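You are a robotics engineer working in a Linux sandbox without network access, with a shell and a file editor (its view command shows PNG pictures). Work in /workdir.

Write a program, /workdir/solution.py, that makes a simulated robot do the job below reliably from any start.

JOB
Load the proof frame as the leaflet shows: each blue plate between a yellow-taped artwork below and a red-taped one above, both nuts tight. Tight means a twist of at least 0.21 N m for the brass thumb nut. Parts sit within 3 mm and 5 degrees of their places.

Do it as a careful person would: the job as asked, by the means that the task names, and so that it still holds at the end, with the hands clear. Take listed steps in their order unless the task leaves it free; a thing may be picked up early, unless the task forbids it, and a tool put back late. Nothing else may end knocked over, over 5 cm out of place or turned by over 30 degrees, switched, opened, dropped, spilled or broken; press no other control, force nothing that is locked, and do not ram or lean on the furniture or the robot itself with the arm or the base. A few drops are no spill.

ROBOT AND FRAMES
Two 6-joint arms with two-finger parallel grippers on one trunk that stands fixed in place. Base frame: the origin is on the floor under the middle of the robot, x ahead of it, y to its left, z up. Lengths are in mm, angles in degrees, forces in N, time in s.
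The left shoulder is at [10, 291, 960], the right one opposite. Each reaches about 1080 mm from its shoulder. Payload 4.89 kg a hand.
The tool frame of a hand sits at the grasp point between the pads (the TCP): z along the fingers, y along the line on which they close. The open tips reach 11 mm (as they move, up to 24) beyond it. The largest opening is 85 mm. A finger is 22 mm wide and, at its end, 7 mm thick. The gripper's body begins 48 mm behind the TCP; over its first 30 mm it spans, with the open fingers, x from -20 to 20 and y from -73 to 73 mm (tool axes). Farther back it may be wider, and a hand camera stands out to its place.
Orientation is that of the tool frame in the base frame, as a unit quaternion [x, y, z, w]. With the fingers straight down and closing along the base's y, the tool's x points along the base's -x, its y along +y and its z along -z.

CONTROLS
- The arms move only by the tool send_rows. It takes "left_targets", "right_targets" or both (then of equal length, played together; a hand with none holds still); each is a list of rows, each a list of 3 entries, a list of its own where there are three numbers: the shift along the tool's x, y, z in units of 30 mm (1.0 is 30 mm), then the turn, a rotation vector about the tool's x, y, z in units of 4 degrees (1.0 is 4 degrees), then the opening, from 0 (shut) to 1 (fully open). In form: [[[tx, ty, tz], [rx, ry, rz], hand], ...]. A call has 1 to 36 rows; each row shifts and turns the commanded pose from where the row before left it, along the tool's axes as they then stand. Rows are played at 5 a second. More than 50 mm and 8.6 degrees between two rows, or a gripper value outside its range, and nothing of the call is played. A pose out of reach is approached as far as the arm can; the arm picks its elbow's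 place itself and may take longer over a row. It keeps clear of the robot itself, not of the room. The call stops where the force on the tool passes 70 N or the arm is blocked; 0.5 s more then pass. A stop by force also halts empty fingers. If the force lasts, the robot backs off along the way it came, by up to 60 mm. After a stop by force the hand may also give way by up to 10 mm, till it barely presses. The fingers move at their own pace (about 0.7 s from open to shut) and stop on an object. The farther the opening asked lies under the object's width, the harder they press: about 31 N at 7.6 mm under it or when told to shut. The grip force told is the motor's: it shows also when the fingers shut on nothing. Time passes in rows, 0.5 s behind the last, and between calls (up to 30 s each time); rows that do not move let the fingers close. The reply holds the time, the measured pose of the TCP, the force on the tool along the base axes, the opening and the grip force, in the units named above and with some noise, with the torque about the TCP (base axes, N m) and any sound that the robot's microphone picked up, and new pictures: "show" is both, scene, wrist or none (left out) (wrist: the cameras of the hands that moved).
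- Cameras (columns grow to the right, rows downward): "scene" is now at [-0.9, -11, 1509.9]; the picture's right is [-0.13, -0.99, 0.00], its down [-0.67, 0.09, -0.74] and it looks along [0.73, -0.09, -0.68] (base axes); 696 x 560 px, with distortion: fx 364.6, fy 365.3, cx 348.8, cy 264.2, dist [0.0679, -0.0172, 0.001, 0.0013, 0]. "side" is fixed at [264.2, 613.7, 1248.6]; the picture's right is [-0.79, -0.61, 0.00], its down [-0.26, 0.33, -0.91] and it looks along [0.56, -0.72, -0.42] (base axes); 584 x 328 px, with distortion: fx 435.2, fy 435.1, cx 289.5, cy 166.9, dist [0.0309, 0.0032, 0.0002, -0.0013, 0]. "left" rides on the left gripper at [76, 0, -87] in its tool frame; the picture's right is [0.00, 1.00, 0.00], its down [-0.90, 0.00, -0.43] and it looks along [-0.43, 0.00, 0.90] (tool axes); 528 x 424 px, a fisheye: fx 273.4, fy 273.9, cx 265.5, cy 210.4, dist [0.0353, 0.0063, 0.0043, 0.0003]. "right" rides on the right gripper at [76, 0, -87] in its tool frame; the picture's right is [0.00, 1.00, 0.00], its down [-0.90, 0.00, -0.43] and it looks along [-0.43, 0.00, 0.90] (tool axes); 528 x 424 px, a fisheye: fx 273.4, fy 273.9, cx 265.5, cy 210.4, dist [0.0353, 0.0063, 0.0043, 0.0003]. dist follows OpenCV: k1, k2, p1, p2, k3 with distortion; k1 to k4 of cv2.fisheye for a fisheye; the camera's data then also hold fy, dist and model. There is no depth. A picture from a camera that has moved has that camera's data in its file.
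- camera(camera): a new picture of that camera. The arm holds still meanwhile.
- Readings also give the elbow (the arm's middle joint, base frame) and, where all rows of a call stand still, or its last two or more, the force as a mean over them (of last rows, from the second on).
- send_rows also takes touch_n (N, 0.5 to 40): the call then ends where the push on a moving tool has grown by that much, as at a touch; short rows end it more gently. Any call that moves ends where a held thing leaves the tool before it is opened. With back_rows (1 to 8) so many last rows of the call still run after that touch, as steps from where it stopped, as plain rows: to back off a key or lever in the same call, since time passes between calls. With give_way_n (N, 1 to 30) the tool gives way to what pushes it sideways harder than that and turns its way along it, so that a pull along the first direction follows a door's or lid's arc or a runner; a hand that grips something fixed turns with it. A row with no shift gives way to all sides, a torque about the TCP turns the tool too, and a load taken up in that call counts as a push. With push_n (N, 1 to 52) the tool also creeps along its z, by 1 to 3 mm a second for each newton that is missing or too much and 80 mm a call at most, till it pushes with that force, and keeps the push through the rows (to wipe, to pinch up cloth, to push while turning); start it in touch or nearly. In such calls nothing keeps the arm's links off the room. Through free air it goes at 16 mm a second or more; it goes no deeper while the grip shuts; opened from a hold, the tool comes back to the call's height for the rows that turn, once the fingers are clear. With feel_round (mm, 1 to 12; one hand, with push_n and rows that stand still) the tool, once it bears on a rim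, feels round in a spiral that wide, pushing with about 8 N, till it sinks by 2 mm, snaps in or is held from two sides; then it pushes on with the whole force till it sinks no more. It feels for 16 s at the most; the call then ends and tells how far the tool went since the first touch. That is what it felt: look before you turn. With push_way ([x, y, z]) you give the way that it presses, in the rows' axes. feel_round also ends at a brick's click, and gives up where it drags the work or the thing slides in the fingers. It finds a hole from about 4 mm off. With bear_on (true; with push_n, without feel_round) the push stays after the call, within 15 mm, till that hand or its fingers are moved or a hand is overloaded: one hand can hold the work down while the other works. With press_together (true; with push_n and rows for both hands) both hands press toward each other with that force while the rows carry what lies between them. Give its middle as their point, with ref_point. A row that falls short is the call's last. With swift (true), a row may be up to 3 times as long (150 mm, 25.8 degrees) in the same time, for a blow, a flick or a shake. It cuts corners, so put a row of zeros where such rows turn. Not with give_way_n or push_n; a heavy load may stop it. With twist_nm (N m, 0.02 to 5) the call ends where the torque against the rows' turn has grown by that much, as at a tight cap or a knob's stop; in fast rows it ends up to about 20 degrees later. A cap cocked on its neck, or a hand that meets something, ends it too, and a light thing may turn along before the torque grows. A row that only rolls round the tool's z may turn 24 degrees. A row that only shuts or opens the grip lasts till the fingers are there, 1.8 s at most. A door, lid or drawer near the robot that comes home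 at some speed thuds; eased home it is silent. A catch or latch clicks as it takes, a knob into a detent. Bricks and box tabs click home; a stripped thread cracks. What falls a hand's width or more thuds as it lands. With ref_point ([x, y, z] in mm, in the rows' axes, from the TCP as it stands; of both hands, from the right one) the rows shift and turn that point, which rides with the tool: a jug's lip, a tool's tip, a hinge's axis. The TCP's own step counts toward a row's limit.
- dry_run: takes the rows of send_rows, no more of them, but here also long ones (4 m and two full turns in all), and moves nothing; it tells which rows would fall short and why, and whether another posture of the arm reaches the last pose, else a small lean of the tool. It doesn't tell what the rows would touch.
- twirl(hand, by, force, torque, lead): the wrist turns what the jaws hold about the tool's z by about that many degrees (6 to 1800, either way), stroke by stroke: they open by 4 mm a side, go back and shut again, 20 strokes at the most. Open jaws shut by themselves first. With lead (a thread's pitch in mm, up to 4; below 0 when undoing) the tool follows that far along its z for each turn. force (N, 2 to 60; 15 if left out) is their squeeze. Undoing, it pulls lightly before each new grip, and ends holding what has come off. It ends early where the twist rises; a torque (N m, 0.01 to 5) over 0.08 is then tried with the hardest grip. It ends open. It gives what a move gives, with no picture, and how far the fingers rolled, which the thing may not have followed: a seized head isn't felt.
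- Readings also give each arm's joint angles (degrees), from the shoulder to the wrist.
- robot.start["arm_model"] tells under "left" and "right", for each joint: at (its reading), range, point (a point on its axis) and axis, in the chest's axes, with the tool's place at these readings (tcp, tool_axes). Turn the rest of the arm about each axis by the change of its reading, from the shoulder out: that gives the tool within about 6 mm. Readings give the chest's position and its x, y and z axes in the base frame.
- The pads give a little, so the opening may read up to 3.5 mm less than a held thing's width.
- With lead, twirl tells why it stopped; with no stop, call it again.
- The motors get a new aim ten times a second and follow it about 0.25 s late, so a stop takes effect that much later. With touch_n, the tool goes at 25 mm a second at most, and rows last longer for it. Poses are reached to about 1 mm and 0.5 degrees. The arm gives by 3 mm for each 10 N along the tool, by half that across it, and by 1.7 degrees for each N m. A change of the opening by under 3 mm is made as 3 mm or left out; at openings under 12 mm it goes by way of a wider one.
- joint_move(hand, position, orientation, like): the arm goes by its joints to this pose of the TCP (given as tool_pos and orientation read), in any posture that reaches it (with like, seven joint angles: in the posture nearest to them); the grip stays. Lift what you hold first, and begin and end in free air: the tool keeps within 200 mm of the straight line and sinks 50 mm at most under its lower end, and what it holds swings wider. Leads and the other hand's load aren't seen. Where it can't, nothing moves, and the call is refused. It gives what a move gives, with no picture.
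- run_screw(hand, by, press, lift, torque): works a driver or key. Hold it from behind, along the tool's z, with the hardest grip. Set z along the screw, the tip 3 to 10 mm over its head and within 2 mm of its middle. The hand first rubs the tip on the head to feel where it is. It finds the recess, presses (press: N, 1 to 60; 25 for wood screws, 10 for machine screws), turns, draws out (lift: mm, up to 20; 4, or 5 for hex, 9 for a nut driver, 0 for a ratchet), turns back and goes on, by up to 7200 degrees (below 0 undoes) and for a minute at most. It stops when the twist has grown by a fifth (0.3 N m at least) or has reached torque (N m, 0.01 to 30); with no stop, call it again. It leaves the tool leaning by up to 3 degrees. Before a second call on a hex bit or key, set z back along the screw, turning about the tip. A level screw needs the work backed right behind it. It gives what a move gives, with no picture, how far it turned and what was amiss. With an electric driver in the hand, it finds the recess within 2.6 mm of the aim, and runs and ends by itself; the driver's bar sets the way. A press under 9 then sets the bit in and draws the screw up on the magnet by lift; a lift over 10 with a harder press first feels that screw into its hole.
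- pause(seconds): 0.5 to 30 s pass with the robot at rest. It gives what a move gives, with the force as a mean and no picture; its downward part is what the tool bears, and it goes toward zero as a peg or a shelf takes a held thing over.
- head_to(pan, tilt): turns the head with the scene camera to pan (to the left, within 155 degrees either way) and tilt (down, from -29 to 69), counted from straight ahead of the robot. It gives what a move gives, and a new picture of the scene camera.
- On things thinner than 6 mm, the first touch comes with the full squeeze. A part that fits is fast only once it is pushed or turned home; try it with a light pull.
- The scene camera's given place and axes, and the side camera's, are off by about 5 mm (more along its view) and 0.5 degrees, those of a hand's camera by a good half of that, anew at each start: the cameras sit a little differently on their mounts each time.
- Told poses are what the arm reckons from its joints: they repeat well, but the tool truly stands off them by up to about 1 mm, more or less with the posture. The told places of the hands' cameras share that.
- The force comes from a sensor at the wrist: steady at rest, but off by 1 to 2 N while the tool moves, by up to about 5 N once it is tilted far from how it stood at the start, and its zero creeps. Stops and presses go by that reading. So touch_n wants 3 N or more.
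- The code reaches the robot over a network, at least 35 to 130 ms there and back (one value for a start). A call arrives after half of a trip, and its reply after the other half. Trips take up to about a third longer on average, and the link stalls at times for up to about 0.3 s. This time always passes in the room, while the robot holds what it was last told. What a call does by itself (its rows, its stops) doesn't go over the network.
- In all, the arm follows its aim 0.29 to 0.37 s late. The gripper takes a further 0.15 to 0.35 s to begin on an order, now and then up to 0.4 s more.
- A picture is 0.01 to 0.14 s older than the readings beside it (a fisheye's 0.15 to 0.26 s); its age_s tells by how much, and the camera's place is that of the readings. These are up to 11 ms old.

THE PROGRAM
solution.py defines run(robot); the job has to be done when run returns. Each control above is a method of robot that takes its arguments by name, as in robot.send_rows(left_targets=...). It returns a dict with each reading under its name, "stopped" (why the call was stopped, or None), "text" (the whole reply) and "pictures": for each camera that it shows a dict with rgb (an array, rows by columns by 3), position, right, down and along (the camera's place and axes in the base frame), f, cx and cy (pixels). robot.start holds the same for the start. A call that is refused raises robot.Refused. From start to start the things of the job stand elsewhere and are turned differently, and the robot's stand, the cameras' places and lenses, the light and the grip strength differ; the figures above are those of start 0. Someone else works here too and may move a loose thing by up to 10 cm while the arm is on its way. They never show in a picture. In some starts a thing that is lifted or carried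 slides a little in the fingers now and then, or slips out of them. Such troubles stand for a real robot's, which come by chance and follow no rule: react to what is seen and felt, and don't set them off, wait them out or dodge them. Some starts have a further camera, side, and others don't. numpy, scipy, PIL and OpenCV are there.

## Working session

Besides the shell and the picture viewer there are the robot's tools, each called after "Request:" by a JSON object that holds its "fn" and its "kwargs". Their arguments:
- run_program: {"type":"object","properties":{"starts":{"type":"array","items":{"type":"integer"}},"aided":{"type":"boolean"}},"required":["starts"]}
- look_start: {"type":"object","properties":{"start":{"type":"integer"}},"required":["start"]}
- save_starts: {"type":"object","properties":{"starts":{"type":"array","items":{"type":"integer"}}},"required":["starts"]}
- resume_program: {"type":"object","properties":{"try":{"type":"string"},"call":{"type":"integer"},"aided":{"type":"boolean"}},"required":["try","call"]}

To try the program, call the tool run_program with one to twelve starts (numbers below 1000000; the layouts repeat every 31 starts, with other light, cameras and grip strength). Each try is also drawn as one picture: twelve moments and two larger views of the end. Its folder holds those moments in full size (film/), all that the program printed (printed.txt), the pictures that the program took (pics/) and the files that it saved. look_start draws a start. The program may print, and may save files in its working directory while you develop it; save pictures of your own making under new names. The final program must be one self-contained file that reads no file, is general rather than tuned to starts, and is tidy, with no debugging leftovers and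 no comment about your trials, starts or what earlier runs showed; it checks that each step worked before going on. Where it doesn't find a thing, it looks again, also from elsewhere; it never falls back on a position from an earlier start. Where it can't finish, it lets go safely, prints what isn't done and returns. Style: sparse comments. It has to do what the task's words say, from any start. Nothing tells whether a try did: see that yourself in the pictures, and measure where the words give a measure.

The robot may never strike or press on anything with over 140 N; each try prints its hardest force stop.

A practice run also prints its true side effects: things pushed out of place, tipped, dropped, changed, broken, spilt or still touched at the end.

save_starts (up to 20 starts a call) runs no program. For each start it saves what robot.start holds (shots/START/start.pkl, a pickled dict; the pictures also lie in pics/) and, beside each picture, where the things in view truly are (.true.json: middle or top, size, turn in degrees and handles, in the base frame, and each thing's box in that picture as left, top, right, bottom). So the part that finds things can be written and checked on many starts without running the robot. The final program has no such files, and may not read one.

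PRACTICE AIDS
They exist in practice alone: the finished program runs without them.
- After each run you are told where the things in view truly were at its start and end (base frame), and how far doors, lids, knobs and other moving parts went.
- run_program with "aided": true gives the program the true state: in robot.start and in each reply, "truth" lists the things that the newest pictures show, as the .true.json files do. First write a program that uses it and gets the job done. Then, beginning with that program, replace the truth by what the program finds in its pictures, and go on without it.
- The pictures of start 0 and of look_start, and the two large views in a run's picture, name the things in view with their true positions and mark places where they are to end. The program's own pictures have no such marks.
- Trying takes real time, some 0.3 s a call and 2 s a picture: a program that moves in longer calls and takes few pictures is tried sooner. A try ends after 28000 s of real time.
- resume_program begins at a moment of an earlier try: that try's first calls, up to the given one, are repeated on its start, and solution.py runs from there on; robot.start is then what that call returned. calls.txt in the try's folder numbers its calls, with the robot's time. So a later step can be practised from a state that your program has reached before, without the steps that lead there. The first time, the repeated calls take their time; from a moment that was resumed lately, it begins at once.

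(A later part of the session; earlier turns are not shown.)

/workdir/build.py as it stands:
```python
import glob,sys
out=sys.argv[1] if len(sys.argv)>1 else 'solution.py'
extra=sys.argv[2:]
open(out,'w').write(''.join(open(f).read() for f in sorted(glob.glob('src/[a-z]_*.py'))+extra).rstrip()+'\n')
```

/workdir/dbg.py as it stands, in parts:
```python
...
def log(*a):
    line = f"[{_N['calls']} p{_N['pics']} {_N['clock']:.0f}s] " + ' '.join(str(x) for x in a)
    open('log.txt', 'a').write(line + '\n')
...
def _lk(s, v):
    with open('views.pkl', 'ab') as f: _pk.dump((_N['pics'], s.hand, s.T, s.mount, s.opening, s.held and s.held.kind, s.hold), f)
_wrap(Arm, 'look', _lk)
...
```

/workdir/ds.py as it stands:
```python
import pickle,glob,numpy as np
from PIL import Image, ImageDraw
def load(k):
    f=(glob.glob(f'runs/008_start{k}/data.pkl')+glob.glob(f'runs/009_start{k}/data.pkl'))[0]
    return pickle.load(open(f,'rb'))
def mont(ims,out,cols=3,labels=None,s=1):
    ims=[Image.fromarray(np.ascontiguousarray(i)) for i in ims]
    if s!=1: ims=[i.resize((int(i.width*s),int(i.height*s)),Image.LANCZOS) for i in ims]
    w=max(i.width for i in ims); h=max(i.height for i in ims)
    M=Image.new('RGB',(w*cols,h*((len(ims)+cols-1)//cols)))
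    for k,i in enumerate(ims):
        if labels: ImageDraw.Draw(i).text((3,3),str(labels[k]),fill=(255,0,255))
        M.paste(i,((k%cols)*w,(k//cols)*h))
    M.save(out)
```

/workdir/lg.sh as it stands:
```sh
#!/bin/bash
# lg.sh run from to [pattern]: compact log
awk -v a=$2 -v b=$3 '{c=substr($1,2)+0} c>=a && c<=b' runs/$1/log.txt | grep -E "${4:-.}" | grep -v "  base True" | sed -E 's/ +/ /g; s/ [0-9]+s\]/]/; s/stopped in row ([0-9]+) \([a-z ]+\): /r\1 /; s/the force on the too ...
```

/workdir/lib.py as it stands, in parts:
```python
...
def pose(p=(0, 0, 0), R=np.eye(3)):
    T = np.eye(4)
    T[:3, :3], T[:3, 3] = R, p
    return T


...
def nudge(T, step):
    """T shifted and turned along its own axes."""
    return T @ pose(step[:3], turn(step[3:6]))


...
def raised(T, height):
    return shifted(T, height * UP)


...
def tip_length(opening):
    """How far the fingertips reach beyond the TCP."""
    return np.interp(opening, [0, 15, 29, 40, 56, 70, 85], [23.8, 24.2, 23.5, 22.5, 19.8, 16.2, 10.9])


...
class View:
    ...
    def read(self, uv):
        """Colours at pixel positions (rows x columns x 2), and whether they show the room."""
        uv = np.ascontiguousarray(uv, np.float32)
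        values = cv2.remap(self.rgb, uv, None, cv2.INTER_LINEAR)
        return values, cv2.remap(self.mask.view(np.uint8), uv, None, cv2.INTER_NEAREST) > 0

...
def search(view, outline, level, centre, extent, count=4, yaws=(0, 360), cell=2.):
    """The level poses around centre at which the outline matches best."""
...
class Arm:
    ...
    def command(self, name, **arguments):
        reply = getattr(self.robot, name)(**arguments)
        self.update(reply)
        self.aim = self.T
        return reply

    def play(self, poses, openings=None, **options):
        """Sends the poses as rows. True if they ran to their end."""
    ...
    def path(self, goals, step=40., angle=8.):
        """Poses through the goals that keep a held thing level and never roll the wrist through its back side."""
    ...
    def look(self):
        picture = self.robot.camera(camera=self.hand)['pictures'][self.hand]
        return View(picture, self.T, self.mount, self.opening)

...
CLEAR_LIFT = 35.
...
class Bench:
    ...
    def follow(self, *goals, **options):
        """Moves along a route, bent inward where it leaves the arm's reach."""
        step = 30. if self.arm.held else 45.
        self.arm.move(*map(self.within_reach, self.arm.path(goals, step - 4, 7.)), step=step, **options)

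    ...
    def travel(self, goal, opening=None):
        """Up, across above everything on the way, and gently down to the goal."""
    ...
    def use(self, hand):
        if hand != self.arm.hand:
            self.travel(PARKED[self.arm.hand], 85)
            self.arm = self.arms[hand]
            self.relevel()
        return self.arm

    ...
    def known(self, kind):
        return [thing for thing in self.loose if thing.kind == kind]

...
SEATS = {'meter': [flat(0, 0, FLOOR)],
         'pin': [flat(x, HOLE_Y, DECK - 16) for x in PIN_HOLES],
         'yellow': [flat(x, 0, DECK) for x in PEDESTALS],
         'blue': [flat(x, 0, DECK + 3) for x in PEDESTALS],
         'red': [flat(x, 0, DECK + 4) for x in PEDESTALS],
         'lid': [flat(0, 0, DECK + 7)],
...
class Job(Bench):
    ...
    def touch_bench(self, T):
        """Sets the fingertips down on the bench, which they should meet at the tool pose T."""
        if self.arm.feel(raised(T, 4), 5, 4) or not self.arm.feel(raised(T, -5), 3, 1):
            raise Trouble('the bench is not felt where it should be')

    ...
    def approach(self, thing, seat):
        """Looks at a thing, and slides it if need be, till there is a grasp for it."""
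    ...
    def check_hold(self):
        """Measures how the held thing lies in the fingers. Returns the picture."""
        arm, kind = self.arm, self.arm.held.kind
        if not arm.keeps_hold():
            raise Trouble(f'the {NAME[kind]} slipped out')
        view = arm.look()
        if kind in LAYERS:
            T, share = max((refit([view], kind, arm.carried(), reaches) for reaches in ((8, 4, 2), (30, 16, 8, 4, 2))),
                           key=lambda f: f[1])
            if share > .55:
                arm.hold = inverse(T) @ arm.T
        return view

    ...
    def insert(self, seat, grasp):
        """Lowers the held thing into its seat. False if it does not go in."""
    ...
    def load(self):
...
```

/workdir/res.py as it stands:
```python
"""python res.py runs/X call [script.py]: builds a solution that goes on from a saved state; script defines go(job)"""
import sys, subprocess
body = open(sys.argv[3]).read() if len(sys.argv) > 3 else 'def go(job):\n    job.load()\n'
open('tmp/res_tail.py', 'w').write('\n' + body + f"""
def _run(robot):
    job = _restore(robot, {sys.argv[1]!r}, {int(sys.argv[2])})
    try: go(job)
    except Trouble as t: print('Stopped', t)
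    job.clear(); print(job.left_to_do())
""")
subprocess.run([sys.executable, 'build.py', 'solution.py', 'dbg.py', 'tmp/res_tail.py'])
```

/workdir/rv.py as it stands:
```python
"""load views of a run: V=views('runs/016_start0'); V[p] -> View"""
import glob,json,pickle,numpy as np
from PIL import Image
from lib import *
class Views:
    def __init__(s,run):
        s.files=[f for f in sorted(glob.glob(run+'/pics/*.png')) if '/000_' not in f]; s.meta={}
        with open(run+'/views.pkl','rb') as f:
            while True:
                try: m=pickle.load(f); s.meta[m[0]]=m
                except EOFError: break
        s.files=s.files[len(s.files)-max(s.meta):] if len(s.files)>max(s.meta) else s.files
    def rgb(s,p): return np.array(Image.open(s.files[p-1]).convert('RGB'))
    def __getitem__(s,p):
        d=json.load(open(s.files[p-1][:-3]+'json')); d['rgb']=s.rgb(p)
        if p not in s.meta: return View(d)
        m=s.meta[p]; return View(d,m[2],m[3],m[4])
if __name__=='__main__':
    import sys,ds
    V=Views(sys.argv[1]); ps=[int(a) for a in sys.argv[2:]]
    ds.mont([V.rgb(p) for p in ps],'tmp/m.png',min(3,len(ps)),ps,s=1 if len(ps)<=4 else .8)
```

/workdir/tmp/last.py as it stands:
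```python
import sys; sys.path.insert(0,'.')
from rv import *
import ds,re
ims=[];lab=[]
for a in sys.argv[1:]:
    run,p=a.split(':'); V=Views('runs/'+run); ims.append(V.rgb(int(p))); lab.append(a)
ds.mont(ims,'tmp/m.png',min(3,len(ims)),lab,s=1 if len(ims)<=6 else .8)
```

```bash
cd /workdir && W=230 ./lg.sh 034_start13 140 204 'find yel|refit yel|plan|PLAN|DROP|TROUBLE|took|ASIDE|touch' | tail -26; echo; W=200 ./lg.sh 034_start2 276 290 'find red|refit red|plan|PLAN|DROP|TROUBLE' | head -8
```

```text
[160 p42] plan yellow [ 902.1 -355.8 739.5] y-88.9 t0.4 -> right c28 [ 902.4 -370.8 759.2] y91 l[0 0] o70 hold[14.9 0.1 19.8] goal [ 819.2 -232.6 768.4] y-92.3 t0 end [ 818.8 -247.6 788.2] y88 l[0.4 0.2]
[164 p42] {'touch_n': 3} [902.7, -370.9, 756.4] F [-0.3, -0.1, 0.6] op 70.3 r8 touch
[169 p43] refit yellow [ 901.7 -356.3 769.9] y-88.9 t0.3 d [ 0.1 0 0.2] [-0.3 0.1 0 ] 0.91
[169 p43] refit yellow [ 901.7 -356.3 769.9] y-88.9 t0.3 d [ 0.1 0 0.2] [-0.3 0.1 0 ] 0.91
[169 p43] took yellow op 56.1 hold [14.9 0 20.3]
[173 p44] refit yellow [ 820.3 -234.8 803.6] y-92.9 t0.2 d [0.1 0.1 0 ] [ 0.2 -0.2 -0.1] 0.8
[173 p44] refit yellow [ 820.3 -234.8 803.6] y-92.9 t0.2 d [0.1 0.1 0 ] [ 0.2 -0.2 -0.1] 0.8
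[175 p44] {'touch_n': 4.5} [820.3, -252.1, 813.4] F [-0.7, -2, -1] op 56.1 r5 touch
[179 p45] refit yellow [ 820.2 -236.1 802.2] y-92.5 t1.2 d [ 0 0 -0.2] [ 0.3 -1 0.1] 0.82
[179 p45] refit yellow [ 820.2 -236.1 802.2] y-92.5 t1.1 d [ 0 0 -0.2] [ 0.3 -1 0.1] 0.83
[181 p45] {'touch_n': 4.5} [818, -252.6, 809.1] F [-0.3, -2.4, -0.7] op 56.1 r8 touch
[185 p46] refit yellow [ 819.6 -234.8 803.6] y-92.6 t1.4 d [ 0.1 0 -0.2] [ 0.3 -1.3 -0.1] 0.86
[185 p46] refit yellow [ 819.6 -234.8 803.5] y-92.6 t1.4 d [ 0 0 -0.2] [ 0.3 -1.3 -0.1] 0.85
[187 p46] {'touch_n': 4.5} [819.6, -252.3, 809.9] F [-0.7, -2.2, -1.4] op 56.1 r6 touch
[190 p46] SET ASIDE
[190 p46] TROUBLE there is no room for the yellow-taped artwork
[190 p46] SET ASIDE
[190 p46] TROUBLE there is no room for the yellow-taped artwork
[192 p47] find yellow ['[ 817.5 -233 777.6] y-92.5 t23.9 s1.00']
[192 p47] plan yellow [ 817.5 -233 777.6] y-92.5 t23.9 -> right c122 [ 817 -221.1 783.8] y86 l[-1.2 45.1] o70 hold[-11.9 1.7 6.1] goal [ 753.3 -593.7 753.4] y-90.1 t0 end [ 755 -581.8 759.5] y98 l[15.7 45.5]
[195 p48] refit yellow [ 817.5 -233.2 778.8] y-92.3 t23.8 d [0.2 0.5 1.1] [0 0.5 0 ] 0.99
[195 p48] plan yellow [ 817.5 -233.2 778.8] y-92.3 t23.8 -> right c122 [ 817 -221.3 785.1] y86 l[-1.3 45.1] o70 hold[-11.9 1.6 6.1] goal [ 753.3 -593.7 753.4] y-90.1 t0 end [ 755 -581.8 759.5] y98 l[15.5 46 ]
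[203 p49] refit yellow [ 817.4 -233.9 809.5] y-92.5 t25 d [0.5 0.3 0.3] [ 0.9 -0.2 -0.3] 0.96
[203 p49] refit yellow [ 817.4 -233.9 809.5] y-92.5 t25 d [0.5 0.3 0.3] [ 0.9 -0.2 -0.3] 0.96
[203 p49] took yellow op 53.1 hold [-12.3 1.4 5.9]
[203 p49] SET ASIDE

[276 p75] TROUBLE a red-taped artwork is nowhere in sight
[280 p77] find red ['[ 809.8 -457.4 753.4] y-90.4 t0.3 s0.93']
[286 p80] find red ['[880.4 25.3 759.1] y-89.5 t40 s0.85']
[286 p80] NO PLAN
[288 p81] refit red [881.4 24.9 758.3] y-89.3 t40.3 d [ 0.5 1.3 0 ] [-0.3 -0.1 0.1] 0.93
[288 p81] NO PLAN
[288 p81] TROUBLE there is no way to take the red-taped artwork
[290 p82] refit red [881.3 24.8 757.9] y-89.5 t40.3 d [ 0 0.1 -0.4] [ 0 0 -0.3] 0.93
```

```bash
cd /workdir && python tmp/last.py 034_start13:42 034_start13:44 034_start13:47 && ./lg.sh 034_start13 40 140 'insert|lies_right|TROUBLE|DROP' | tail -12
```

```text
[51 p19] insert True err [-0.8 -0.5 0.6] [-0.2 0.2 -0.2]
[54 p20] lies_right meter True [0.3 0.5 0 ]
[68 p23] insert True err [ 0.5 0.2 -0.1] [0.3 0.2 0 ]
[71 p24] lies_right pin True [-0.3 0.4 -0.1]
[85 p27] insert True err [ 0.3 0 -0.1] [-0.2 -0.2 -0.2]
[88 p28] lies_right pin True [0 0.4 -0.1]
[102 p31] insert True err [0 -0.6 -0.1] [-0.2 -0.2 0 ]
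[105 p32] lies_right pin True [ 0.4 0.3 -0.1]
[119 p35] insert True err [-0.7 0.5 -0.1] [-0.1 -0.2 -0.2]
[122 p36] lies_right pin True [-0.2 -0.4 -0.1]
[136 p38] INJECTED DROP yellow [ 837.3 -272.2 837.4]
[136 p38] TROUBLE dropped
```

View /workdir/tmp/m.png

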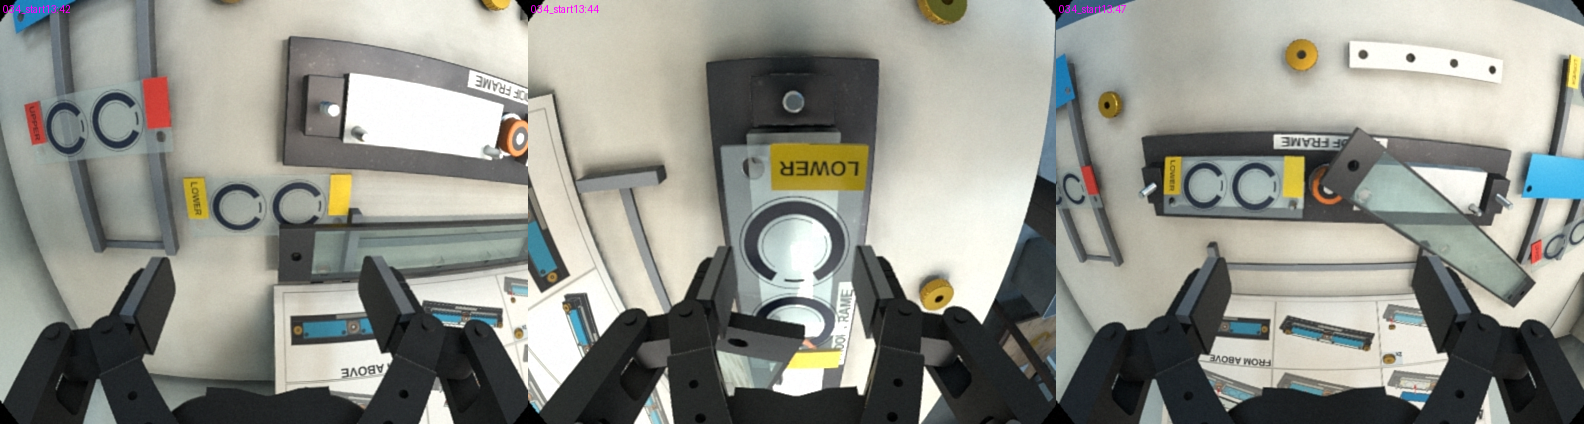

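```bash
cd /workdir && cp -r src old/src_v4 && python build.py solution.py dbg.py
```

```text
(no output)
```

Request:
{"fn": "run_program", "kwargs": {"starts": [5,33,38,44]}}

```text
start 5: the program ran to its end; ended at 1257 s after 484 calls; force stops 0; side effects: none; picture: runs/035_start5/film.png
truly, at the start (base frame, mm): proof frame base middle [819.0, -193.0, 771.0], turned -94.0 degrees; yellow-taped lower artwork middle [698.0, 116.0, 755.0], turned -89.0 degrees; red-taped upper artwork middle [907.0, 118.0, 755.0], turned -88.0 degrees; small blue test plate middle [799.0, 120.0, 754.0], turned -93.0 degrees; register pin middle [700.0, -23.0, 757.0], turned -90.0 degrees; register pin middle [700.0, -68.0, 757.0], turned -90.0 degrees; yellow-taped lower artwork middle [909.0, -519.0, 755.0], turned -88.0 degrees; red-taped upper artwork middle [826.0, -516.0, 755.0], turned -86.0 degrees; small blue test plate middle [710.0, -522.0, 754.0], turned -89.0 degrees; register pin middle [700.0, -113.0, 757.0], turned -90.0 degrees; register pin middle [700.0, -158.0, 757.0], turned -90.0 degrees; orange light meter middle [696.0, -405.0, 750.0], turned 39.0 degrees; clear pressure lid middle [940.0, -200.0, 758.0], turned -90.0 degrees; brass thumb nut middle [689.0, -224.0, 747.0], turned -144.0 degrees; brass thumb nut middle [690.0, -317.0, 747.0], turned -166.0 degrees
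truly, at the end (base frame, mm): proof frame base middle [818.0, -193.0, 771.0], turned -94.0 degrees; yellow-taped lower artwork middle [825.0, -98.0, 770.0], turned -94.0 degrees; red-taped upper artwork middle [825.0, -99.0, 774.0], turned -94.0 degrees; small blue test plate middle [825.0, -99.0, 772.0], turned -94.0 degrees; register pin middle [846.0, -39.0, 770.0], turned -121.0 degrees; register pin middle [836.0, -160.0, 770.0], turned -49.0 degrees; yellow-taped lower artwork middle [811.0, -288.0, 770.0], turned -94.0 degrees; red-taped upper artwork middle [811.0, -287.0, 774.0], turned -94.0 degrees; small blue test plate middle [811.0, -288.0, 772.0], turned -95.0 degrees; register pin middle [832.0, -228.0, 770.0], turned -139.0 degrees; register pin middle [822.0, -350.0, 770.0], turned -49.0 degrees; orange light meter middle [818.0, -194.0, 763.0], turned 146.0 degrees; clear pressure lid middle [818.0, -193.0, 780.0], turned -94.0 degrees; brass thumb nut middle [832.0, -12.0, 792.0], turned -143.0 degrees; brass thumb nut middle [804.0, -375.0, 792.0], turned 176.0 degrees; red mesh tin middle [755.0, 640.0, 749.0], turned -90.0 degrees
Trying again: the right arm stopped in row 11 (right hand): the held thing left the tool; the commanded pose is now the measured one
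Trying again: the right arm stopped in row 2 (right hand): the held thing left the tool; the commanded pose is now the measured one
Trying again: the right arm stopped in row 2 (right hand): the held thing left the tool; the commanded pose is now the measured one
The frame is loaded and both nuts are tight.

start 33: the program ran to its end; ended at 1018 s after 357 calls; force stops 0; side effects: none; picture: runs/035_start33/film.png
truly, at the start (base frame, mm): proof frame base middle [834.0, -142.0, 771.0], turned -91.0 degrees; yellow-taped lower artwork middle [689.0, 252.0, 755.0], turned -97.0 degrees; red-taped upper artwork middle [924.0, 215.0, 755.0], turned -88.0 degrees; small blue test plate middle [822.0, 218.0, 754.0], turned -96.0 degrees; register pin middle [700.0, 77.0, 757.0], turned -90.0 degrees; register pin middle [700.0, 32.0, 757.0], turned -90.0 degrees; yellow-taped lower artwork middle [891.0, -434.0, 755.0], turned -90.0 degrees; red-taped upper artwork middle [809.0, -457.0, 755.0], turned -90.0 degrees; small blue test plate middle [695.0, -455.0, 754.0], turned -92.0 degrees; register pin middle [700.0, -13.0, 757.0], turned -90.0 degrees; register pin middle [700.0, -58.0, 757.0], turned -90.0 degrees; orange light meter middle [735.0, -112.0, 750.0], turned 49.0 degrees; clear pressure lid middle [940.0, -100.0, 758.0], turned -90.0 degrees; brass thumb nut middle [668.0, -158.0, 747.0], turned 167.0 degrees; brass thumb nut middle [735.0, -201.0, 747.0], turned -79.0 degrees
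truly, at the end (base frame, mm): proof frame base middle [834.0, -142.0, 771.0], turned -91.0 degrees; yellow-taped lower artwork middle [836.0, -47.0, 770.0], turned -91.0 degrees; red-taped upper artwork middle [836.0, -48.0, 774.0], turned -91.0 degrees; small blue test plate middle [836.0, -48.0, 772.0], turned -91.0 degrees; register pin middle [853.0, 14.0, 770.0], turned 179.0 degrees; register pin middle [851.0, -108.0, 770.0], turned -46.0 degrees; yellow-taped lower artwork middle [833.0, -236.0, 770.0], turned -91.0 degrees; red-taped upper artwork middle [833.0, -237.0, 774.0], turned -91.0 degrees; small blue test plate middle [833.0, -237.0, 772.0], turned -91.0 degrees; register pin middle [849.0, -176.0, 770.0], turned -136.0 degrees; register pin middle [847.0, -298.0, 770.0], turned -61.0 degrees; orange light meter middle [834.0, -142.0, 763.0], turned 139.0 degrees; clear pressure lid middle [834.0, -143.0, 780.0], turned -91.0 degrees; brass thumb nut middle [837.0, 40.0, 792.0], turned 151.0 degrees; brass thumb nut middle [831.0, -324.0, 792.0], turned -96.0 degrees
Trying again: the grip missed the light meter
The frame is loaded and both nuts are tight.

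start 38: the program ran to its end; ended at 892 s after 410 calls; force stops 0; side effects: none; picture: runs/035_start38/film.png
truly, at the start (base frame, mm): proof frame base middle [814.0, -168.0, 771.0], turned -86.0 degrees; yellow-taped lower artwork middle [733.0, 172.0, 755.0], turned -90.0 degrees; red-taped upper artwork middle [959.0, 202.0, 751.0], turned -91.0 degrees; small blue test plate middle [805.0, 185.0, 754.0], turned -90.0 degrees; register pin middle [700.0, 27.0, 757.0], turned -90.0 degrees; register pin middle [700.0, -18.0, 757.0], turned -90.0 degrees; yellow-taped lower artwork middle [906.0, -469.0, 755.0], turned -93.0 degrees; red-taped upper artwork middle [805.0, -485.0, 755.0], turned -90.0 degrees; small blue test plate middle [727.0, -499.0, 754.0], turned -92.0 degrees; register pin middle [700.0, -63.0, 757.0], turned -90.0 degrees; register pin middle [700.0, -108.0, 757.0], turned -90.0 degrees; orange light meter middle [683.0, -338.0, 750.0], turned 155.0 degrees; clear pressure lid middle [940.0, -150.0, 758.0], turned -90.0 degrees; brass thumb nut middle [704.0, -245.0, 747.0], turned -107.0 degrees; brass thumb nut middle [707.0, -196.0, 747.0], turned -86.0 degrees
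truly, at the end (base frame, mm): 
Trying again: the grip missed the red-taped artwork
Trying again: a red-taped artwork is nowhere in sight
Trying again: a red-taped artwork is nowhere in sight
Trying again: a red-taped artwork is nowhere in sight
Trying again: a red-taped artwork is nowhere in sight
Trying again: a red-taped artwork is nowhere in sight
Trying again: a red-taped artwork is nowhere in sight
Trying again: a red-taped artwork is nowhere in sight
Trying again: a red-taped artwork is nowhere in sight
Trying again: a red-taped artwork is nowhere in sight
Trying again: a red-taped artwork is nowhere in sight
Stopped: a red-taped artwork would not go into its seat
Not done: 2 x red-taped artwork, 1 x lid, 2 x thumb nut, tightening 2 x thumb nut

start 44: the program ran to its end; ended at 923 s after 346 calls; force stops 0; side effects: none; picture: runs/035_start44/film.png
truly, at the start (base frame, mm): proof frame base middle [823.0, -138.0, 771.0], turned -92.0 degrees; yellow-taped lower artwork middle [689.0, 206.0, 755.0], turned -89.0 degrees; red-taped upper artwork middle [893.0, 164.0, 755.0], turned -89.0 degrees; small blue test plate middle [811.0, 168.0, 754.0], turned -90.0 degrees; register pin middle [700.0, 27.0, 757.0], turned -90.0 degrees; register pin middle [700.0, -18.0, 757.0], turned -90.0 degrees; yellow-taped lower artwork middle [926.0, -503.0, 755.0], turned -92.0 degrees; red-taped upper artwork middle [821.0, -497.0, 755.0], turned -90.0 degrees; small blue test plate middle [691.0, -505.0, 754.0], turned -81.0 degrees; register pin middle [700.0, -63.0, 757.0], turned -90.0 degrees; register pin middle [700.0, -108.0, 757.0], turned -90.0 degrees; orange light meter middle [657.0, -237.0, 750.0], turned -58.0 degrees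; clear pressure lid middle [940.0, -150.0, 758.0], turned -90.0 degrees; brass thumb nut middle [701.0, -163.0, 747.0], turned -46.0 degrees; brass thumb nut middle [726.0, -380.0, 747.0], turned -96.0 degrees
truly, at the end (base frame, mm): proof frame base middle [823.0, -138.0, 771.0], turned -92.0 degrees; yellow-taped lower artwork middle [828.0, -43.0, 770.0], turned -92.0 degrees; red-taped upper artwork middle [827.0, -43.0, 774.0], turned -92.0 degrees; small blue test plate middle [827.0, -43.0, 772.0], turned -92.0 degrees; register pin middle [845.0, 18.0, 770.0], turned -167.0 degrees; register pin middle [841.0, -104.0, 770.0], turned -47.0 degrees; yellow-taped lower artwork middle [820.0, -233.0, 770.0], turned -92.0 degrees; red-taped upper artwork middle [820.0, -233.0, 774.0], turned -92.0 degrees; small blue test plate middle [820.0, -232.0, 772.0], turned -93.0 degrees; register pin middle [838.0, -173.0, 770.0], turned -137.0 degrees; register pin middle [833.0, -294.0, 770.0], turned -61.0 degrees; orange light meter middle [823.0, -138.0, 763.0], turned 30.0 degrees; clear pressure lid middle [824.0, -138.0, 780.0], turned -92.0 degrees; brass thumb nut middle [830.0, 44.0, 792.0], turned -62.0 degrees; brass thumb nut middle [816.0, -320.0, 792.0], turned -113.0 degrees; red mesh tin middle [755.0, 690.0, 749.0], turned -90.0 degrees
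The frame is loaded and both nuts are tight.
```

```bash
cd /workdir && W=230 ./lg.sh 035_start38 195 245 'find red|refit red|plan|PLAN|TROUBLE|took|touch|survey' | head -16; grep -E 'wrench|nut gap|twirl' runs/035_start5/log.txt | cut -c1-190 | head -14
```

```text
[196 p50] took blue op 56.2 hold [ 0.8 -0.1 13.1]
[202 p51] {'touch_n': 4.5} [806.7, -74.4, 790.8] F [0.2, 0.6, 1.6] op 56.2 r16 touch
[205 p52] plan red [958.1 201.7 749.7] y-91 t18.6 -> left c53 [959.6 260.5 761.1] y89 l[0.1 4 ] o70 hold[-58.7 -3.3 11.3] goal [909 184.5 754.6] y-90.2 t0 end [905.9 243.2 765.9] y89 l[-18.5 3.8]
[208 p53] refit red [958 202.3 750.1] y-91.2 t18.6 d [-0.5 -0.3 0.4] [0 -0.2 -0.2] 1.0
[208 p53] plan red [958 202.3 750.1] y-91.2 t18.6 -> left c53 [959.7 261 761.1] y89 l[0.1 4 ] o70 hold[-58.6 -3.2 11.1] goal [909 184.5 754.6] y-90.2 t0 end [906 243.2 765.7] y89 l[-18.6 3.6]
[213 p53] {'touch_n': 3} [960, 260.6, 756.5] F [0.3, 0.5, 1.2] op 70.9 r10 touch
[215 p53] TROUBLE the grip missed the red-taped artwork
[221 p55] find red ['[ 804.5 -485.4 753.6] y-90.1 t0.2 s0.93']
[221 p55] refit red [ 804.5 -485.6 753.4] y-90.1 t0.2 d [ 0.7 -1.2 -0.5] [0 0.2 -0.3] 0.93
[230 p59] find red ['[ 806.7 -485 752.8] y-89.7 t0.1 s0.91']
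[232 p60] find red ['[ 806.2 -484.1 753.8] y-89.7 t0.1 s1.00']
[232 p60] refit red [ 806.2 -484.1 753.8] y-89.7 t0.1 d [-0.9 -0.6 1.1] [-0.1 0.1 0 ] 1.0
[234 p61] find red ['[ 806.5 -484.1 753.8] y-89.8 t0 s1.00']
[234 p61] refit red [ 806.5 -484.1 753.8] y-89.8 t0 d [ 0 0.3 0 ] [0 -0.1 0 ] 1.0
[236 p62] find red ['[ 805.8 -484.7 752.8] y-89.7 t0.5 s1.00']
[236 p62] refit red [ 805.8 -484.7 752.8] y-89.7 t0.5 d [ 0.5 -0.7 -1 ] [ 0.4 -0.3 0 ] 1.0
[441 p103 844s]   nut gap 6.5
[444 p103 913s]     twirl {'hand': 'right', 'by': 1080, 'lead': 1.25, 'torque': 0.2} [831.9, -11.8, 815.9] F [-0.3, 0.3, -0.2] op 43.7 None 1030.0
[445 p103 979s]     twirl {'hand': 'right', 'by': 1080, 'lead': 1.25, 'torque': 0.2} [832.1, -11.8, 813.0] F [0.1, 0.5, -0.1] op 42.6 None 900.0
[449 p103 996s]   wrench 0.24 False z 813.1
[450 p103 1022s]     twirl {'hand': 'right', 'by': 1080, 'lead': 1.25, 'torque': 0.2} [831.7, -11.9, 813.2] F [0.1, 0.2, -0.4] op 42.6 the twist at the wrist rose to the torque asked for 155
[454 p103 1028s]   wrench 0.24 True z 813.3
[458 p103 1043s]   wrench 0.35 False z 813.1
[461 p104 1047s]   nut gap 0.0
[463 p105 1050s]   nut gap 6.9
[466 p105 1119s]     twirl {'hand': 'right', 'by': 1080, 'lead': 1.25, 'torque': 0.2} [804.1, -374.8, 815.2] F [-0.2, 0.9, 0.2] op 43.7 None 1060.0
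[467 p105 1183s]     twirl {'hand': 'right', 'by': 1080, 'lead': 1.25, 'torque': 0.2} [804.5, -374.7, 812.5] F [0.3, -0.3, -0.1] op 42.6 None 900.0
[471 p105 1201s]   wrench 0.24 False z 812.5
[472 p105 1226s]     twirl {'hand': 'right', 'by': 1080, 'lead': 1.25, 'torque': 0.2} [804.2, -375.0, 812.0] F [0.3, 0.3, -0.7] op 42.6 the twist at the wrist rose to the torque asked for 13
[476 p105 1234s]   wrench 0.24 True z 812.0
```

```bash
cd /workdir && python tmp/last.py 035_start38:53 035_start38:54 035_start38:56 035_start38:57 035_start38:58 035_start38:14; ./lg.sh 035_start38 213 222 | head -12
```

```text
[213 p53] {'touch_n': 3} [960, 260.6, 756.5] F [0.3, 0.5, 1.2] op 70.9 r10 touch
[215 p53] TROUBLE the grip missed the red-taped artwork
[215 p53] RECOVER
[219 p54] == bring red
[219 p54] SWEEP ('red',)
[221 p55] find nut ['[ 706.5 -195.7 740.6] y0 t0 s1.00', '[ 703.9 -245.1 740.6] y0 t0 s0.84']
[221 p55] refit nut [ 703.9 -245.1 740.6] y0 t0 d [ 0 -0.1 0 ] [0 0 0] 0.86
[221 p55] refit nut [ 706.5 -195.7 740.6] y0 t0 d [ 1.2 -0.2 0 ] [0 0 0] 1.0
[221 p55] find red ['[ 804.5 -485.4 753.6] y-90.1 t0.2 s0.93']
[221 p55] refit red [ 804.5 -485.6 753.4] y-90.1 t0.2 d [ 0.7 -1.2 -0.5] [0 0.2 -0.3] 0.93
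```

View /workdir/tmp/m.png

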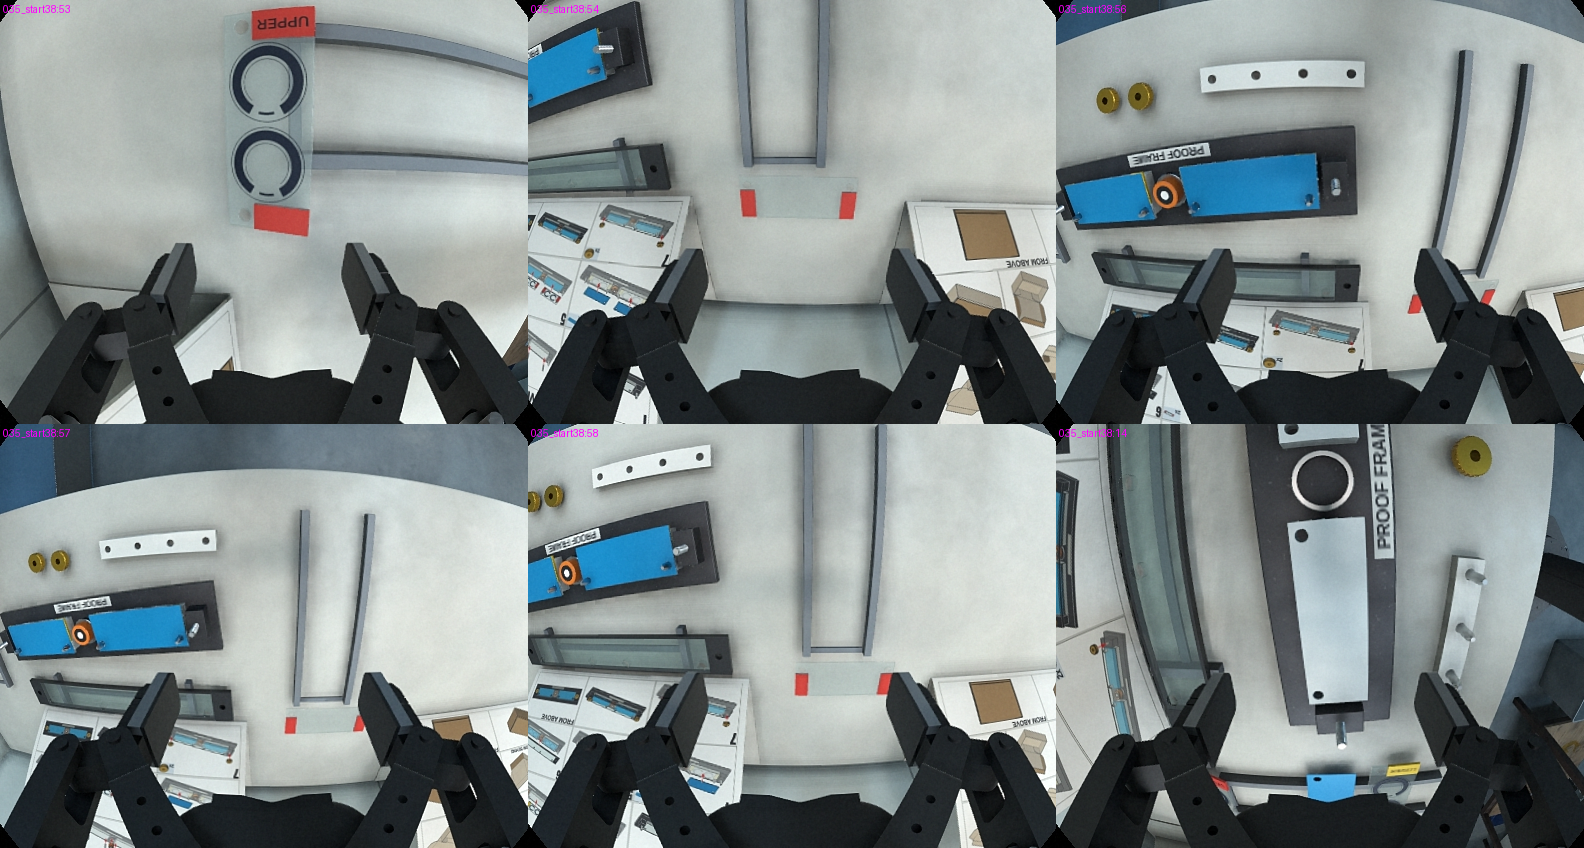

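```bash
cd /workdir && grep -n '== bring red' runs/035_start38/log.txt | head -2; sed -n '212,218p' runs/035_start38/calls.txt | cut -c1-200
cat > tmp/e1.py <<'E'
def go(job):
    thing = max(job.known('red'), key=lambda t: t.T[1, 3]); seat = SEATS['red'][0]
    g = job.approach(thing, seat); arm = job.use(g.hand)
    job.travel(raised(g.tool, CLEAR_LIFT), g.opening)
    growth = lambda o: tip_length(o) - tip_length(g.opening)
    job.touch_bench(nudge(g.tool, [0, 0, growth(56), 0, 0, 0]))
    start = raised(arm.aim, .5); low = np.sign(start[0, 1])
    for o in np.arange(g.opening, -3, -6.4):
        T = nudge(start, [0, low * max(0, 56 - o) / 2, -growth(max(o, 0)), 0, 0, 0])
        prev = arm.aim
        mid = pose((prev[:3, 3] + T[:3, 3]) / 2, T[:3, :3])
        arm.play([mid] * 3 + [T] * 3, [max(o + 3.2, 0)] * 3 + [max(o, 0)] * 3)
        r = arm.command('pause', seconds=.5); arm.aim = T
        log('ask', round(o, 1), 'op', arm.opening, 'F', r['left_force'], 'grip', r['left_gripper_force'], arm.T[:3, 3])
        if o < 60: arm.look()
    job.follow(raised(arm.aim, 40), rest=2); arm.look(); log('op', arm.opening)
    job.clear = lambda: None
E
python res.py runs/035_start38 205 tmp/e1.py
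```

```text
125:[205 p52 396s] == bring red
132:[219 p54 433s] == bring red
212 414.9 s send_rows
213 417.5 s send_rows
214 421.8 s send_rows
215 424.6 s send_rows
216 427.4 s send_rows
217 428.6 s send_rows
218 432.6 s send_rows
```

Request:
{"fn": "resume_program", "kwargs": {"try": "035_start38", "call": 205}}

```text
start 38: the program ran to its end; ended at 465 s after 47 calls; force stops 0; side effects: none; picture: runs/036_start38/film.png
truly, at the start (base frame, mm): proof frame base middle [814.0, -168.0, 771.0], turned -86.0 degrees; yellow-taped lower artwork middle [733.0, 172.0, 755.0], turned -90.0 degrees; red-taped upper artwork middle [959.0, 202.0, 751.0], turned -91.0 degrees; small blue test plate middle [805.0, 185.0, 754.0], turned -90.0 degrees; register pin middle [700.0, 27.0, 757.0], turned -90.0 degrees; register pin middle [700.0, -18.0, 757.0], turned -90.0 degrees; yellow-taped lower artwork middle [906.0, -469.0, 755.0], turned -93.0 degrees; red-taped upper artwork middle [805.0, -485.0, 755.0], turned -90.0 degrees; small blue test plate middle [727.0, -499.0, 754.0], turned -92.0 degrees; register pin middle [700.0, -63.0, 757.0], turned -90.0 degrees; register pin middle [700.0, -108.0, 757.0], turned -90.0 degrees; orange light meter middle [683.0, -338.0, 750.0], turned 155.0 degrees; clear pressure lid middle [940.0, -150.0, 758.0], turned -90.0 degrees; brass thumb nut middle [704.0, -245.0, 747.0], turned -107.0 degrees; brass thumb nut middle [707.0, -196.0, 747.0], turned -86.0 degrees
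truly, at the end (base frame, mm): proof frame base middle [814.0, -168.0, 771.0], turned -86.0 degrees; yellow-taped lower artwork middle [807.0, -74.0, 770.0], turned -86.0 degrees; red-taped upper artwork middle [990.0, 199.0, 741.0], turned -101.0 degrees; small blue test plate middle [806.0, -73.0, 772.0], turned -86.0 degrees; register pin middle [818.0, -12.0, 770.0], turned -115.0 degrees; register pin middle [827.0, -134.0, 770.0], turned -41.0 degrees; yellow-taped lower artwork middle [821.0, -263.0, 770.0], turned -86.0 degrees; red-taped upper artwork middle [805.0, -485.0, 755.0], turned -90.0 degrees; small blue test plate middle [821.0, -263.0, 772.0], turned -86.0 degrees; register pin middle [832.0, -201.0, 770.0], turned -131.0 degrees; register pin middle [841.0, -323.0, 770.0], turned -55.0 degrees; orange light meter middle [814.0, -169.0, 763.0], turned 70.0 degrees; clear pressure lid middle [940.0, -150.0, 758.0], turned -90.0 degrees; brass thumb nut middle [704.0, -245.0, 747.0], turned -107.0 degrees; brass thumb nut middle [707.0, -196.0, 747.0], turned -86.0 degrees; red mesh tin middle [755.0, 690.0, 749.0], turned -90.0 degrees
Stopped the left arm stopped in row 3 (left hand): the held thing left the tool; the commanded pose is now the measured one
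['2 x red-taped artwork', '1 x lid', '2 x thumb nut', 'tightening 2 x thumb nut']
```

```bash
cd /workdir && ./lg.sh 036_start38 205 300 'ask|op |TROUBLE' | cut -c1-120; python - <<'E'
import sys; sys.path.insert(0,'.')
from rv import *
import ds
V=Views('runs/036_start38'); ps=sorted(V.meta)[1:]
ds.mont([V.rgb(p)[60:330,100:430] for p in ps[:10]],'tmp/m.png',5,ps[:10],s=.9)
E
```

```text
[215 p3] {'touch_n': 3} [959.9, 260.5, 756.5] F [0.3, 0.6, 1.5] op 70.9 r9 touch
[217 p3] ask 70 op 69.8 F [-0.1, 0.6, 1.7] grip 0 [959.8 260.5 756.7]
[219 p3] ask 63.6 op 64.1 F [0.4, 0.5, 1.3] grip 0.5 [959.8 260.7 758.3]
[221 p3] ask 57.2 op 58 F [0.4, 0.3, 0.2] grip 0 [960 260.7 759.4]
[224 p4] ask 50.8 op 48.2 F [-1.8, 0.8, 6.9] grip 2.5 [963.2 261 764.7]
[227 p5] ask 44.4 op 43.9 F [-2.8, 1.1, 8.6] grip 4.9 [967 260.6 767.4]
[229 p6] {} [970.1, 261.4, 765.5] F [0, 0.2, 2.1] op 38.9 r6 the held thing left the tool
[230 p6] ask 38 op 38.9 F [0.4, 0.9, 0.9] grip 0.5 [970 261.4 765.6]
[233 p7] ask 31.6 op 31.3 F [-0.4, 0.5, 0.5] grip 0.1 [972.8 261.6 766.5]
[236 p8] ask 25.2 op 25.2 F [-0.8, 0.8, 2] grip 0.1 [975.4 261.5 766.8]
[239 p9] ask 18.8 op 19.1 F [-0.8, 0.6, 2.6] grip 0 [975.8 261.5 767.1]
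[242 p10] ask 12.4 op 12.2 F [-0.4, 0.1, 2.7] grip 0.6 [976.7 261.8 767.3]
[245 p11] ask 6 op 9.7 F [0.3, 0.5, 2.5] grip 0.1 [977.1 261.8 767.3]
[248 p12] ask -0.4 op 0 F [-1, 0.8, 3.2] grip 20.7 [978.4 261.6 767 ]
[250 p13] {} [956.7, 265.6, 805.2] F [0.1, 0.6, 0.2] op 0 r3 the held thing left the tool
[250 p13] TROUBLE the left arm r3 the held thing left the tool
```

View /workdir/tmp/m.png

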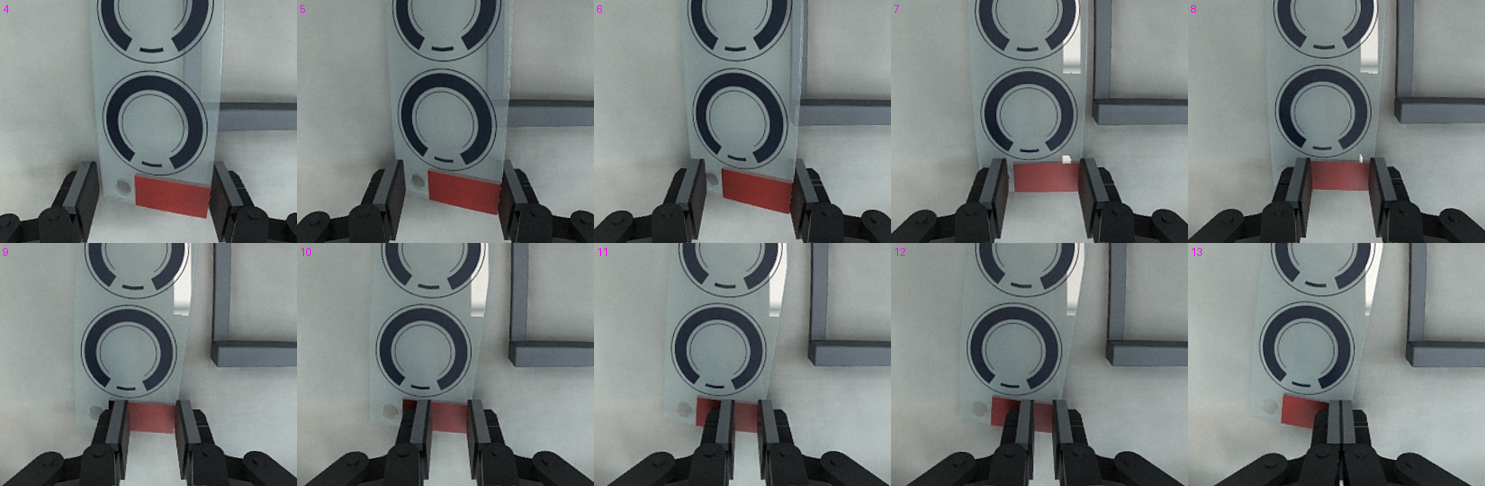

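```bash
cd /workdir && cat > tmp/tl.py <<'E'
import re,glob,pickle,sys
sys.path.insert(0,'.')
from lib import *
for f in sorted(glob.glob('runs/0[23][2-5]_*/log.txt')):
    last=None; L=open(f).read().split('\n'); meta={}
    try:
        with open(f[:-7]+'views.pkl','rb') as h:
            while True: m=pickle.load(h); meta[m[0]]=m
    except Exception: pass
    for i,l in enumerate(L):
        m=re.search(r'\] plan (yellow|red|blue|lid) \[(.*?)\] y(\S+) t(\S+) -> (\w+) c\S+ \[.*?\] y(\S+) l\[(.*?)\] o(\S+)',l)
        if m: last=m
        if last and ('took' in l or 'grip missed' in l or 'slipped out' in l):
            if float(last[4])>9 and last[1] in l+'red-':
                p=int(re.search(r' p(\d+)',l)[1]); mm=meta.get(p); roll=None
                if 'took' in l and mm and mm[6] is not None: roll=round(np.degrees(np.arcsin(mm[6][2,1])))
                print(f[5:-8],last[1],np.array(last[2].split(),float).round(),'t',last[4],'y',last[6],'lean',last[7],'roll',roll,re.sub(r'.*\] +','',l)[:22] if 'took' not in l else re.search(r'op \S+',l)[0])
            last=None
E
python tmp/tl.py
```

```text
022_start3 yellow [696. 175. 751.] t 9.2 y -86 lean -0. -0. roll -1 op 55.9
022_start3 red [ 824. -378.  750.] t 9.1 y 93 lean -0.3  6.  roll 0 op 55.9
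022_start7 red [958. 202. 749.] t 18.7 y 89 lean 0.1 4.  roll None TROUBLE the grip misse
024_start11 blue [774. -59. 752.] t 9.9 y 46 lean -2.9  2.8 roll 4 op 56.0
034_start0 blue [805. -50. 789.] t 15.0 y -87 lean -0. -0. roll 0 op 55.9
034_start0 red [ 818. -447.  758.] t 15.4 y 92 lean -0.1  4.  roll 1 op 55.9
034_start13 yellow [ 818. -233.  779.] t 23.8 y 86 lean -1.3 45.1 roll 20 op 53.1
034_start14 blue [ 764. -365.  752.] t 11.0 y 87 lean -4.   0.2 roll 2 op 56.1
034_start15 yellow [ 766. -346.  766.] t 22.8 y 44 lean -0. -0. roll 0 op 56.0
034_start15 red [ 759. -359.  764.] t 20.4 y 42 lean -0. -0. roll 1 op 56.0
034_start6 yellow [801.  -0. 746.] t 15.4 y -90 lean -4. -6. roll -11 op 55.2
034_start6 blue [845.  76. 750.] t 9.2 y -95 lean -0.2 -2.  roll 1 op 56.0
034_start6 red [ 868. -378.  792.] t 16.1 y 89 lean 0.1 9.  roll 0 op 56.0
035_start38 red [958. 202. 750.] t 18.6 y 89 lean 0.1 4.  roll None TROUBLE the grip misse
```

```bash
cd /workdir && grep -il "drag" *.py tmp/*.py runs/*/printed.txt runs/*/log.txt 2>/dev/null | head; grep -ih "drag" runs/*/printed.txt runs/*/log.txt 2>/dev/null | cut -c1-200 | head -20
```

```text
exp5.py
runs/018_start3/printed.txt
dragged True None [1013.1  216.4  739.4] y-150.1 t0.7 goal [1012.   215.   739.7] y-150.0 t0.0
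dragged True None [1013.2  253.3  739.1] y-175.0 t0.4 goal [1012.   255.   739.7] y-175.0 t0.0
```

```bash
cd /workdir && cat exp5.py | cut -c1-200; cat runs/018_start3/printed.txt | cut -c1-170 | head -30; grep -c . runs/019_start3/printed.txt runs/020_start3/printed.txt runs/021_start3/printed.txt; cut -c1-170 runs/019_start3/printed.txt | head -24
```

```text
def run(robot):
    import pickle
    robot = _Robot(robot)
    robot.start['pictures'] = {h: robot.camera(camera=h)['pictures'][h] for h in HANDS}
    meta = {}
    with open('/workdir/runs/017_start3/views.pkl', 'rb') as f:
        while True:
            try: m = pickle.load(f); meta[m[0]] = m
            except EOFError: break
    a = Arm(robot, 'left'); a.mount = meta[49][3]; a.level = 739.7
    T = flat(1019.8, 220.5, 739.7, -124.8)
    def see(T):
        a.asked = 85
        a.move(hand_pose(T[:3, 3] + (-30, 0, 130), 0, (-20, 0)), rest=2)
        f = find(a.look(), 'red', 739.7, T[:2, 3], 90)
        print('seen', _p(f[0][0]), f[0][1]); return f[0][0]
    def drag(T, goal, yaw, lean, force, opening=30):
        d = np.array([np.cos(np.radians(yaw)), np.sin(np.radians(yaw))])
        H = hand_pose((0, 0, 0), yaw, -lean * d)
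        low = min(([x, 0, tip_length(opening)] for x in (-11, 11)), key=lambda p: apply(H, p)[2])
        H = shifted(H, apply(T, (0, 0, 3)) - apply(H, low))
        a.asked = opening
        a.move(raised(H, 40), rest=4); a.move(raised(H, 12), rest=1)
        print('touch', a.feel(raised(H, -5), 3, 1), a.T[2, 3] - H[2, 3])
        hold = inverse(T) @ a.T
        n = int(max(apart(T, goal) / 5, abs(wrap(yaw_of(goal) - yaw_of(T))) / 2)) + 1
        way = [flat(*(T[:3, 3] + s * (goal - T)[:3, 3]), yaw_of(T) + s * wrap(yaw_of(goal) - yaw_of(T))) @ hold for s in np.arange(1, n + 1) / n]
        print('spare', [round(float(spare_reach('left', w))) for w in way[::5]])
        ok = a.play([a.aim] * 4 + way + way[-1:] * 2, push_n=force, push_way=list(-a.aim[2, :3]))
        print('dragged', ok, a.stopped, _p(a.T @ inverse(hold)), 'goal', _p(goal))
        a.move(raised(a.aim, 30))
    drag(T, flat(1012, 215, 739.7, -150), 12, 25, 5)
    T = see(T)
    drag(T, flat(1012, 255, 739.7, -175), 12, 25, 9, 50)
    T = see(T)
    for lean in (25,):
        yaw = wrap(yaw_of(T) + 180)
        d = np.array([np.cos(np.radians(yaw)), np.sin(np.radians(yaw))])
        H = hand_pose((0, 0, 0), yaw, -lean * d)
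        low = min(([x, 0, tip_length(56)] for x in (-11, 11)), key=lambda p: apply(H, p)[2])
        H = shifted(H, apply(T, (0, 0, 0)) - apply(H, low))
        a.asked = 64
        a.move(raised(H, 40), rest=4); a.move(raised(H, 8), rest=1)
        g = Grasp(0, 'left', H, None, 64, None)
        class J: arm = a
        Job.pinch_off_bench(J, g, 56); print('pinched', a.opening, a.T[2, 3] - H[2, 3], a.stopped)
        a.grip(0, 5); print('gripped', a.opening, a.T[2, 3] - H[2, 3], a.stopped)
        hold = inverse(T) @ a.T
        a.play(a.path([raised(a.aim, 60)], 10)); print('lifted', a.opening, a.stopped)
        E = a.T @ inverse(hold)
        F, s = refit([a.look()], 'red', E, (16, 8, 4, 2)); print('in hand', _p(E), '->', _p(F), s)
touch True 0.4353577424942614
spare [26, 34, 39]
dragged True None [1013.1  216.4  739.4] y-150.1 t0.7 goal [1012.   215.   739.7] y-150.0 t0.0
seen [1011.   218.2  739.6] y-129.2 t0.2 1.0
touch True 0.6368600837294025
spare [34, 40, 44, 45, 42]
dragged True None [1013.2  253.3  739.1] y-175.0 t0.4 goal [1012.   255.   739.7] y-175.0 t0.0
seen [1009.7  224.6  739.3] y-129.1 t0.1 0.9821428571428571
pinched 55.9 1.2954206527522274 None
gripped 55.9 1.2954206527522274 None
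lifted 55.9 None
in hand [1007.6  225.3  798.9] y-129.1 t0.1 -> [1006.6  225.9  799.3] y-127.7 t0.3 0.9583333333333334
runs/019_start3/printed.txt:9
runs/020_start3/printed.txt:14
runs/021_start3/printed.txt:25
touch True 0.32166009931279405
pushed True None predicted [1005.7  235.8  739.7] y-151.3 t0.0
seen [1020.1  241.1  739.4] y-153.6 t0.0 1.0
touch True 0.6530427701550252
pushed True None predicted [1004.   233.1  739.4] y-153.6 t0.0
seen [1020.5  239.8  739.9] y-153.8 t0.1 1.0
touch True 0.33356896124746527
pushed True None predicted [1011.9  252.   739.9] y-134.9 t0.1
seen [1015.9  258.7  739.8] y-137.3 t0.2 1.0
```

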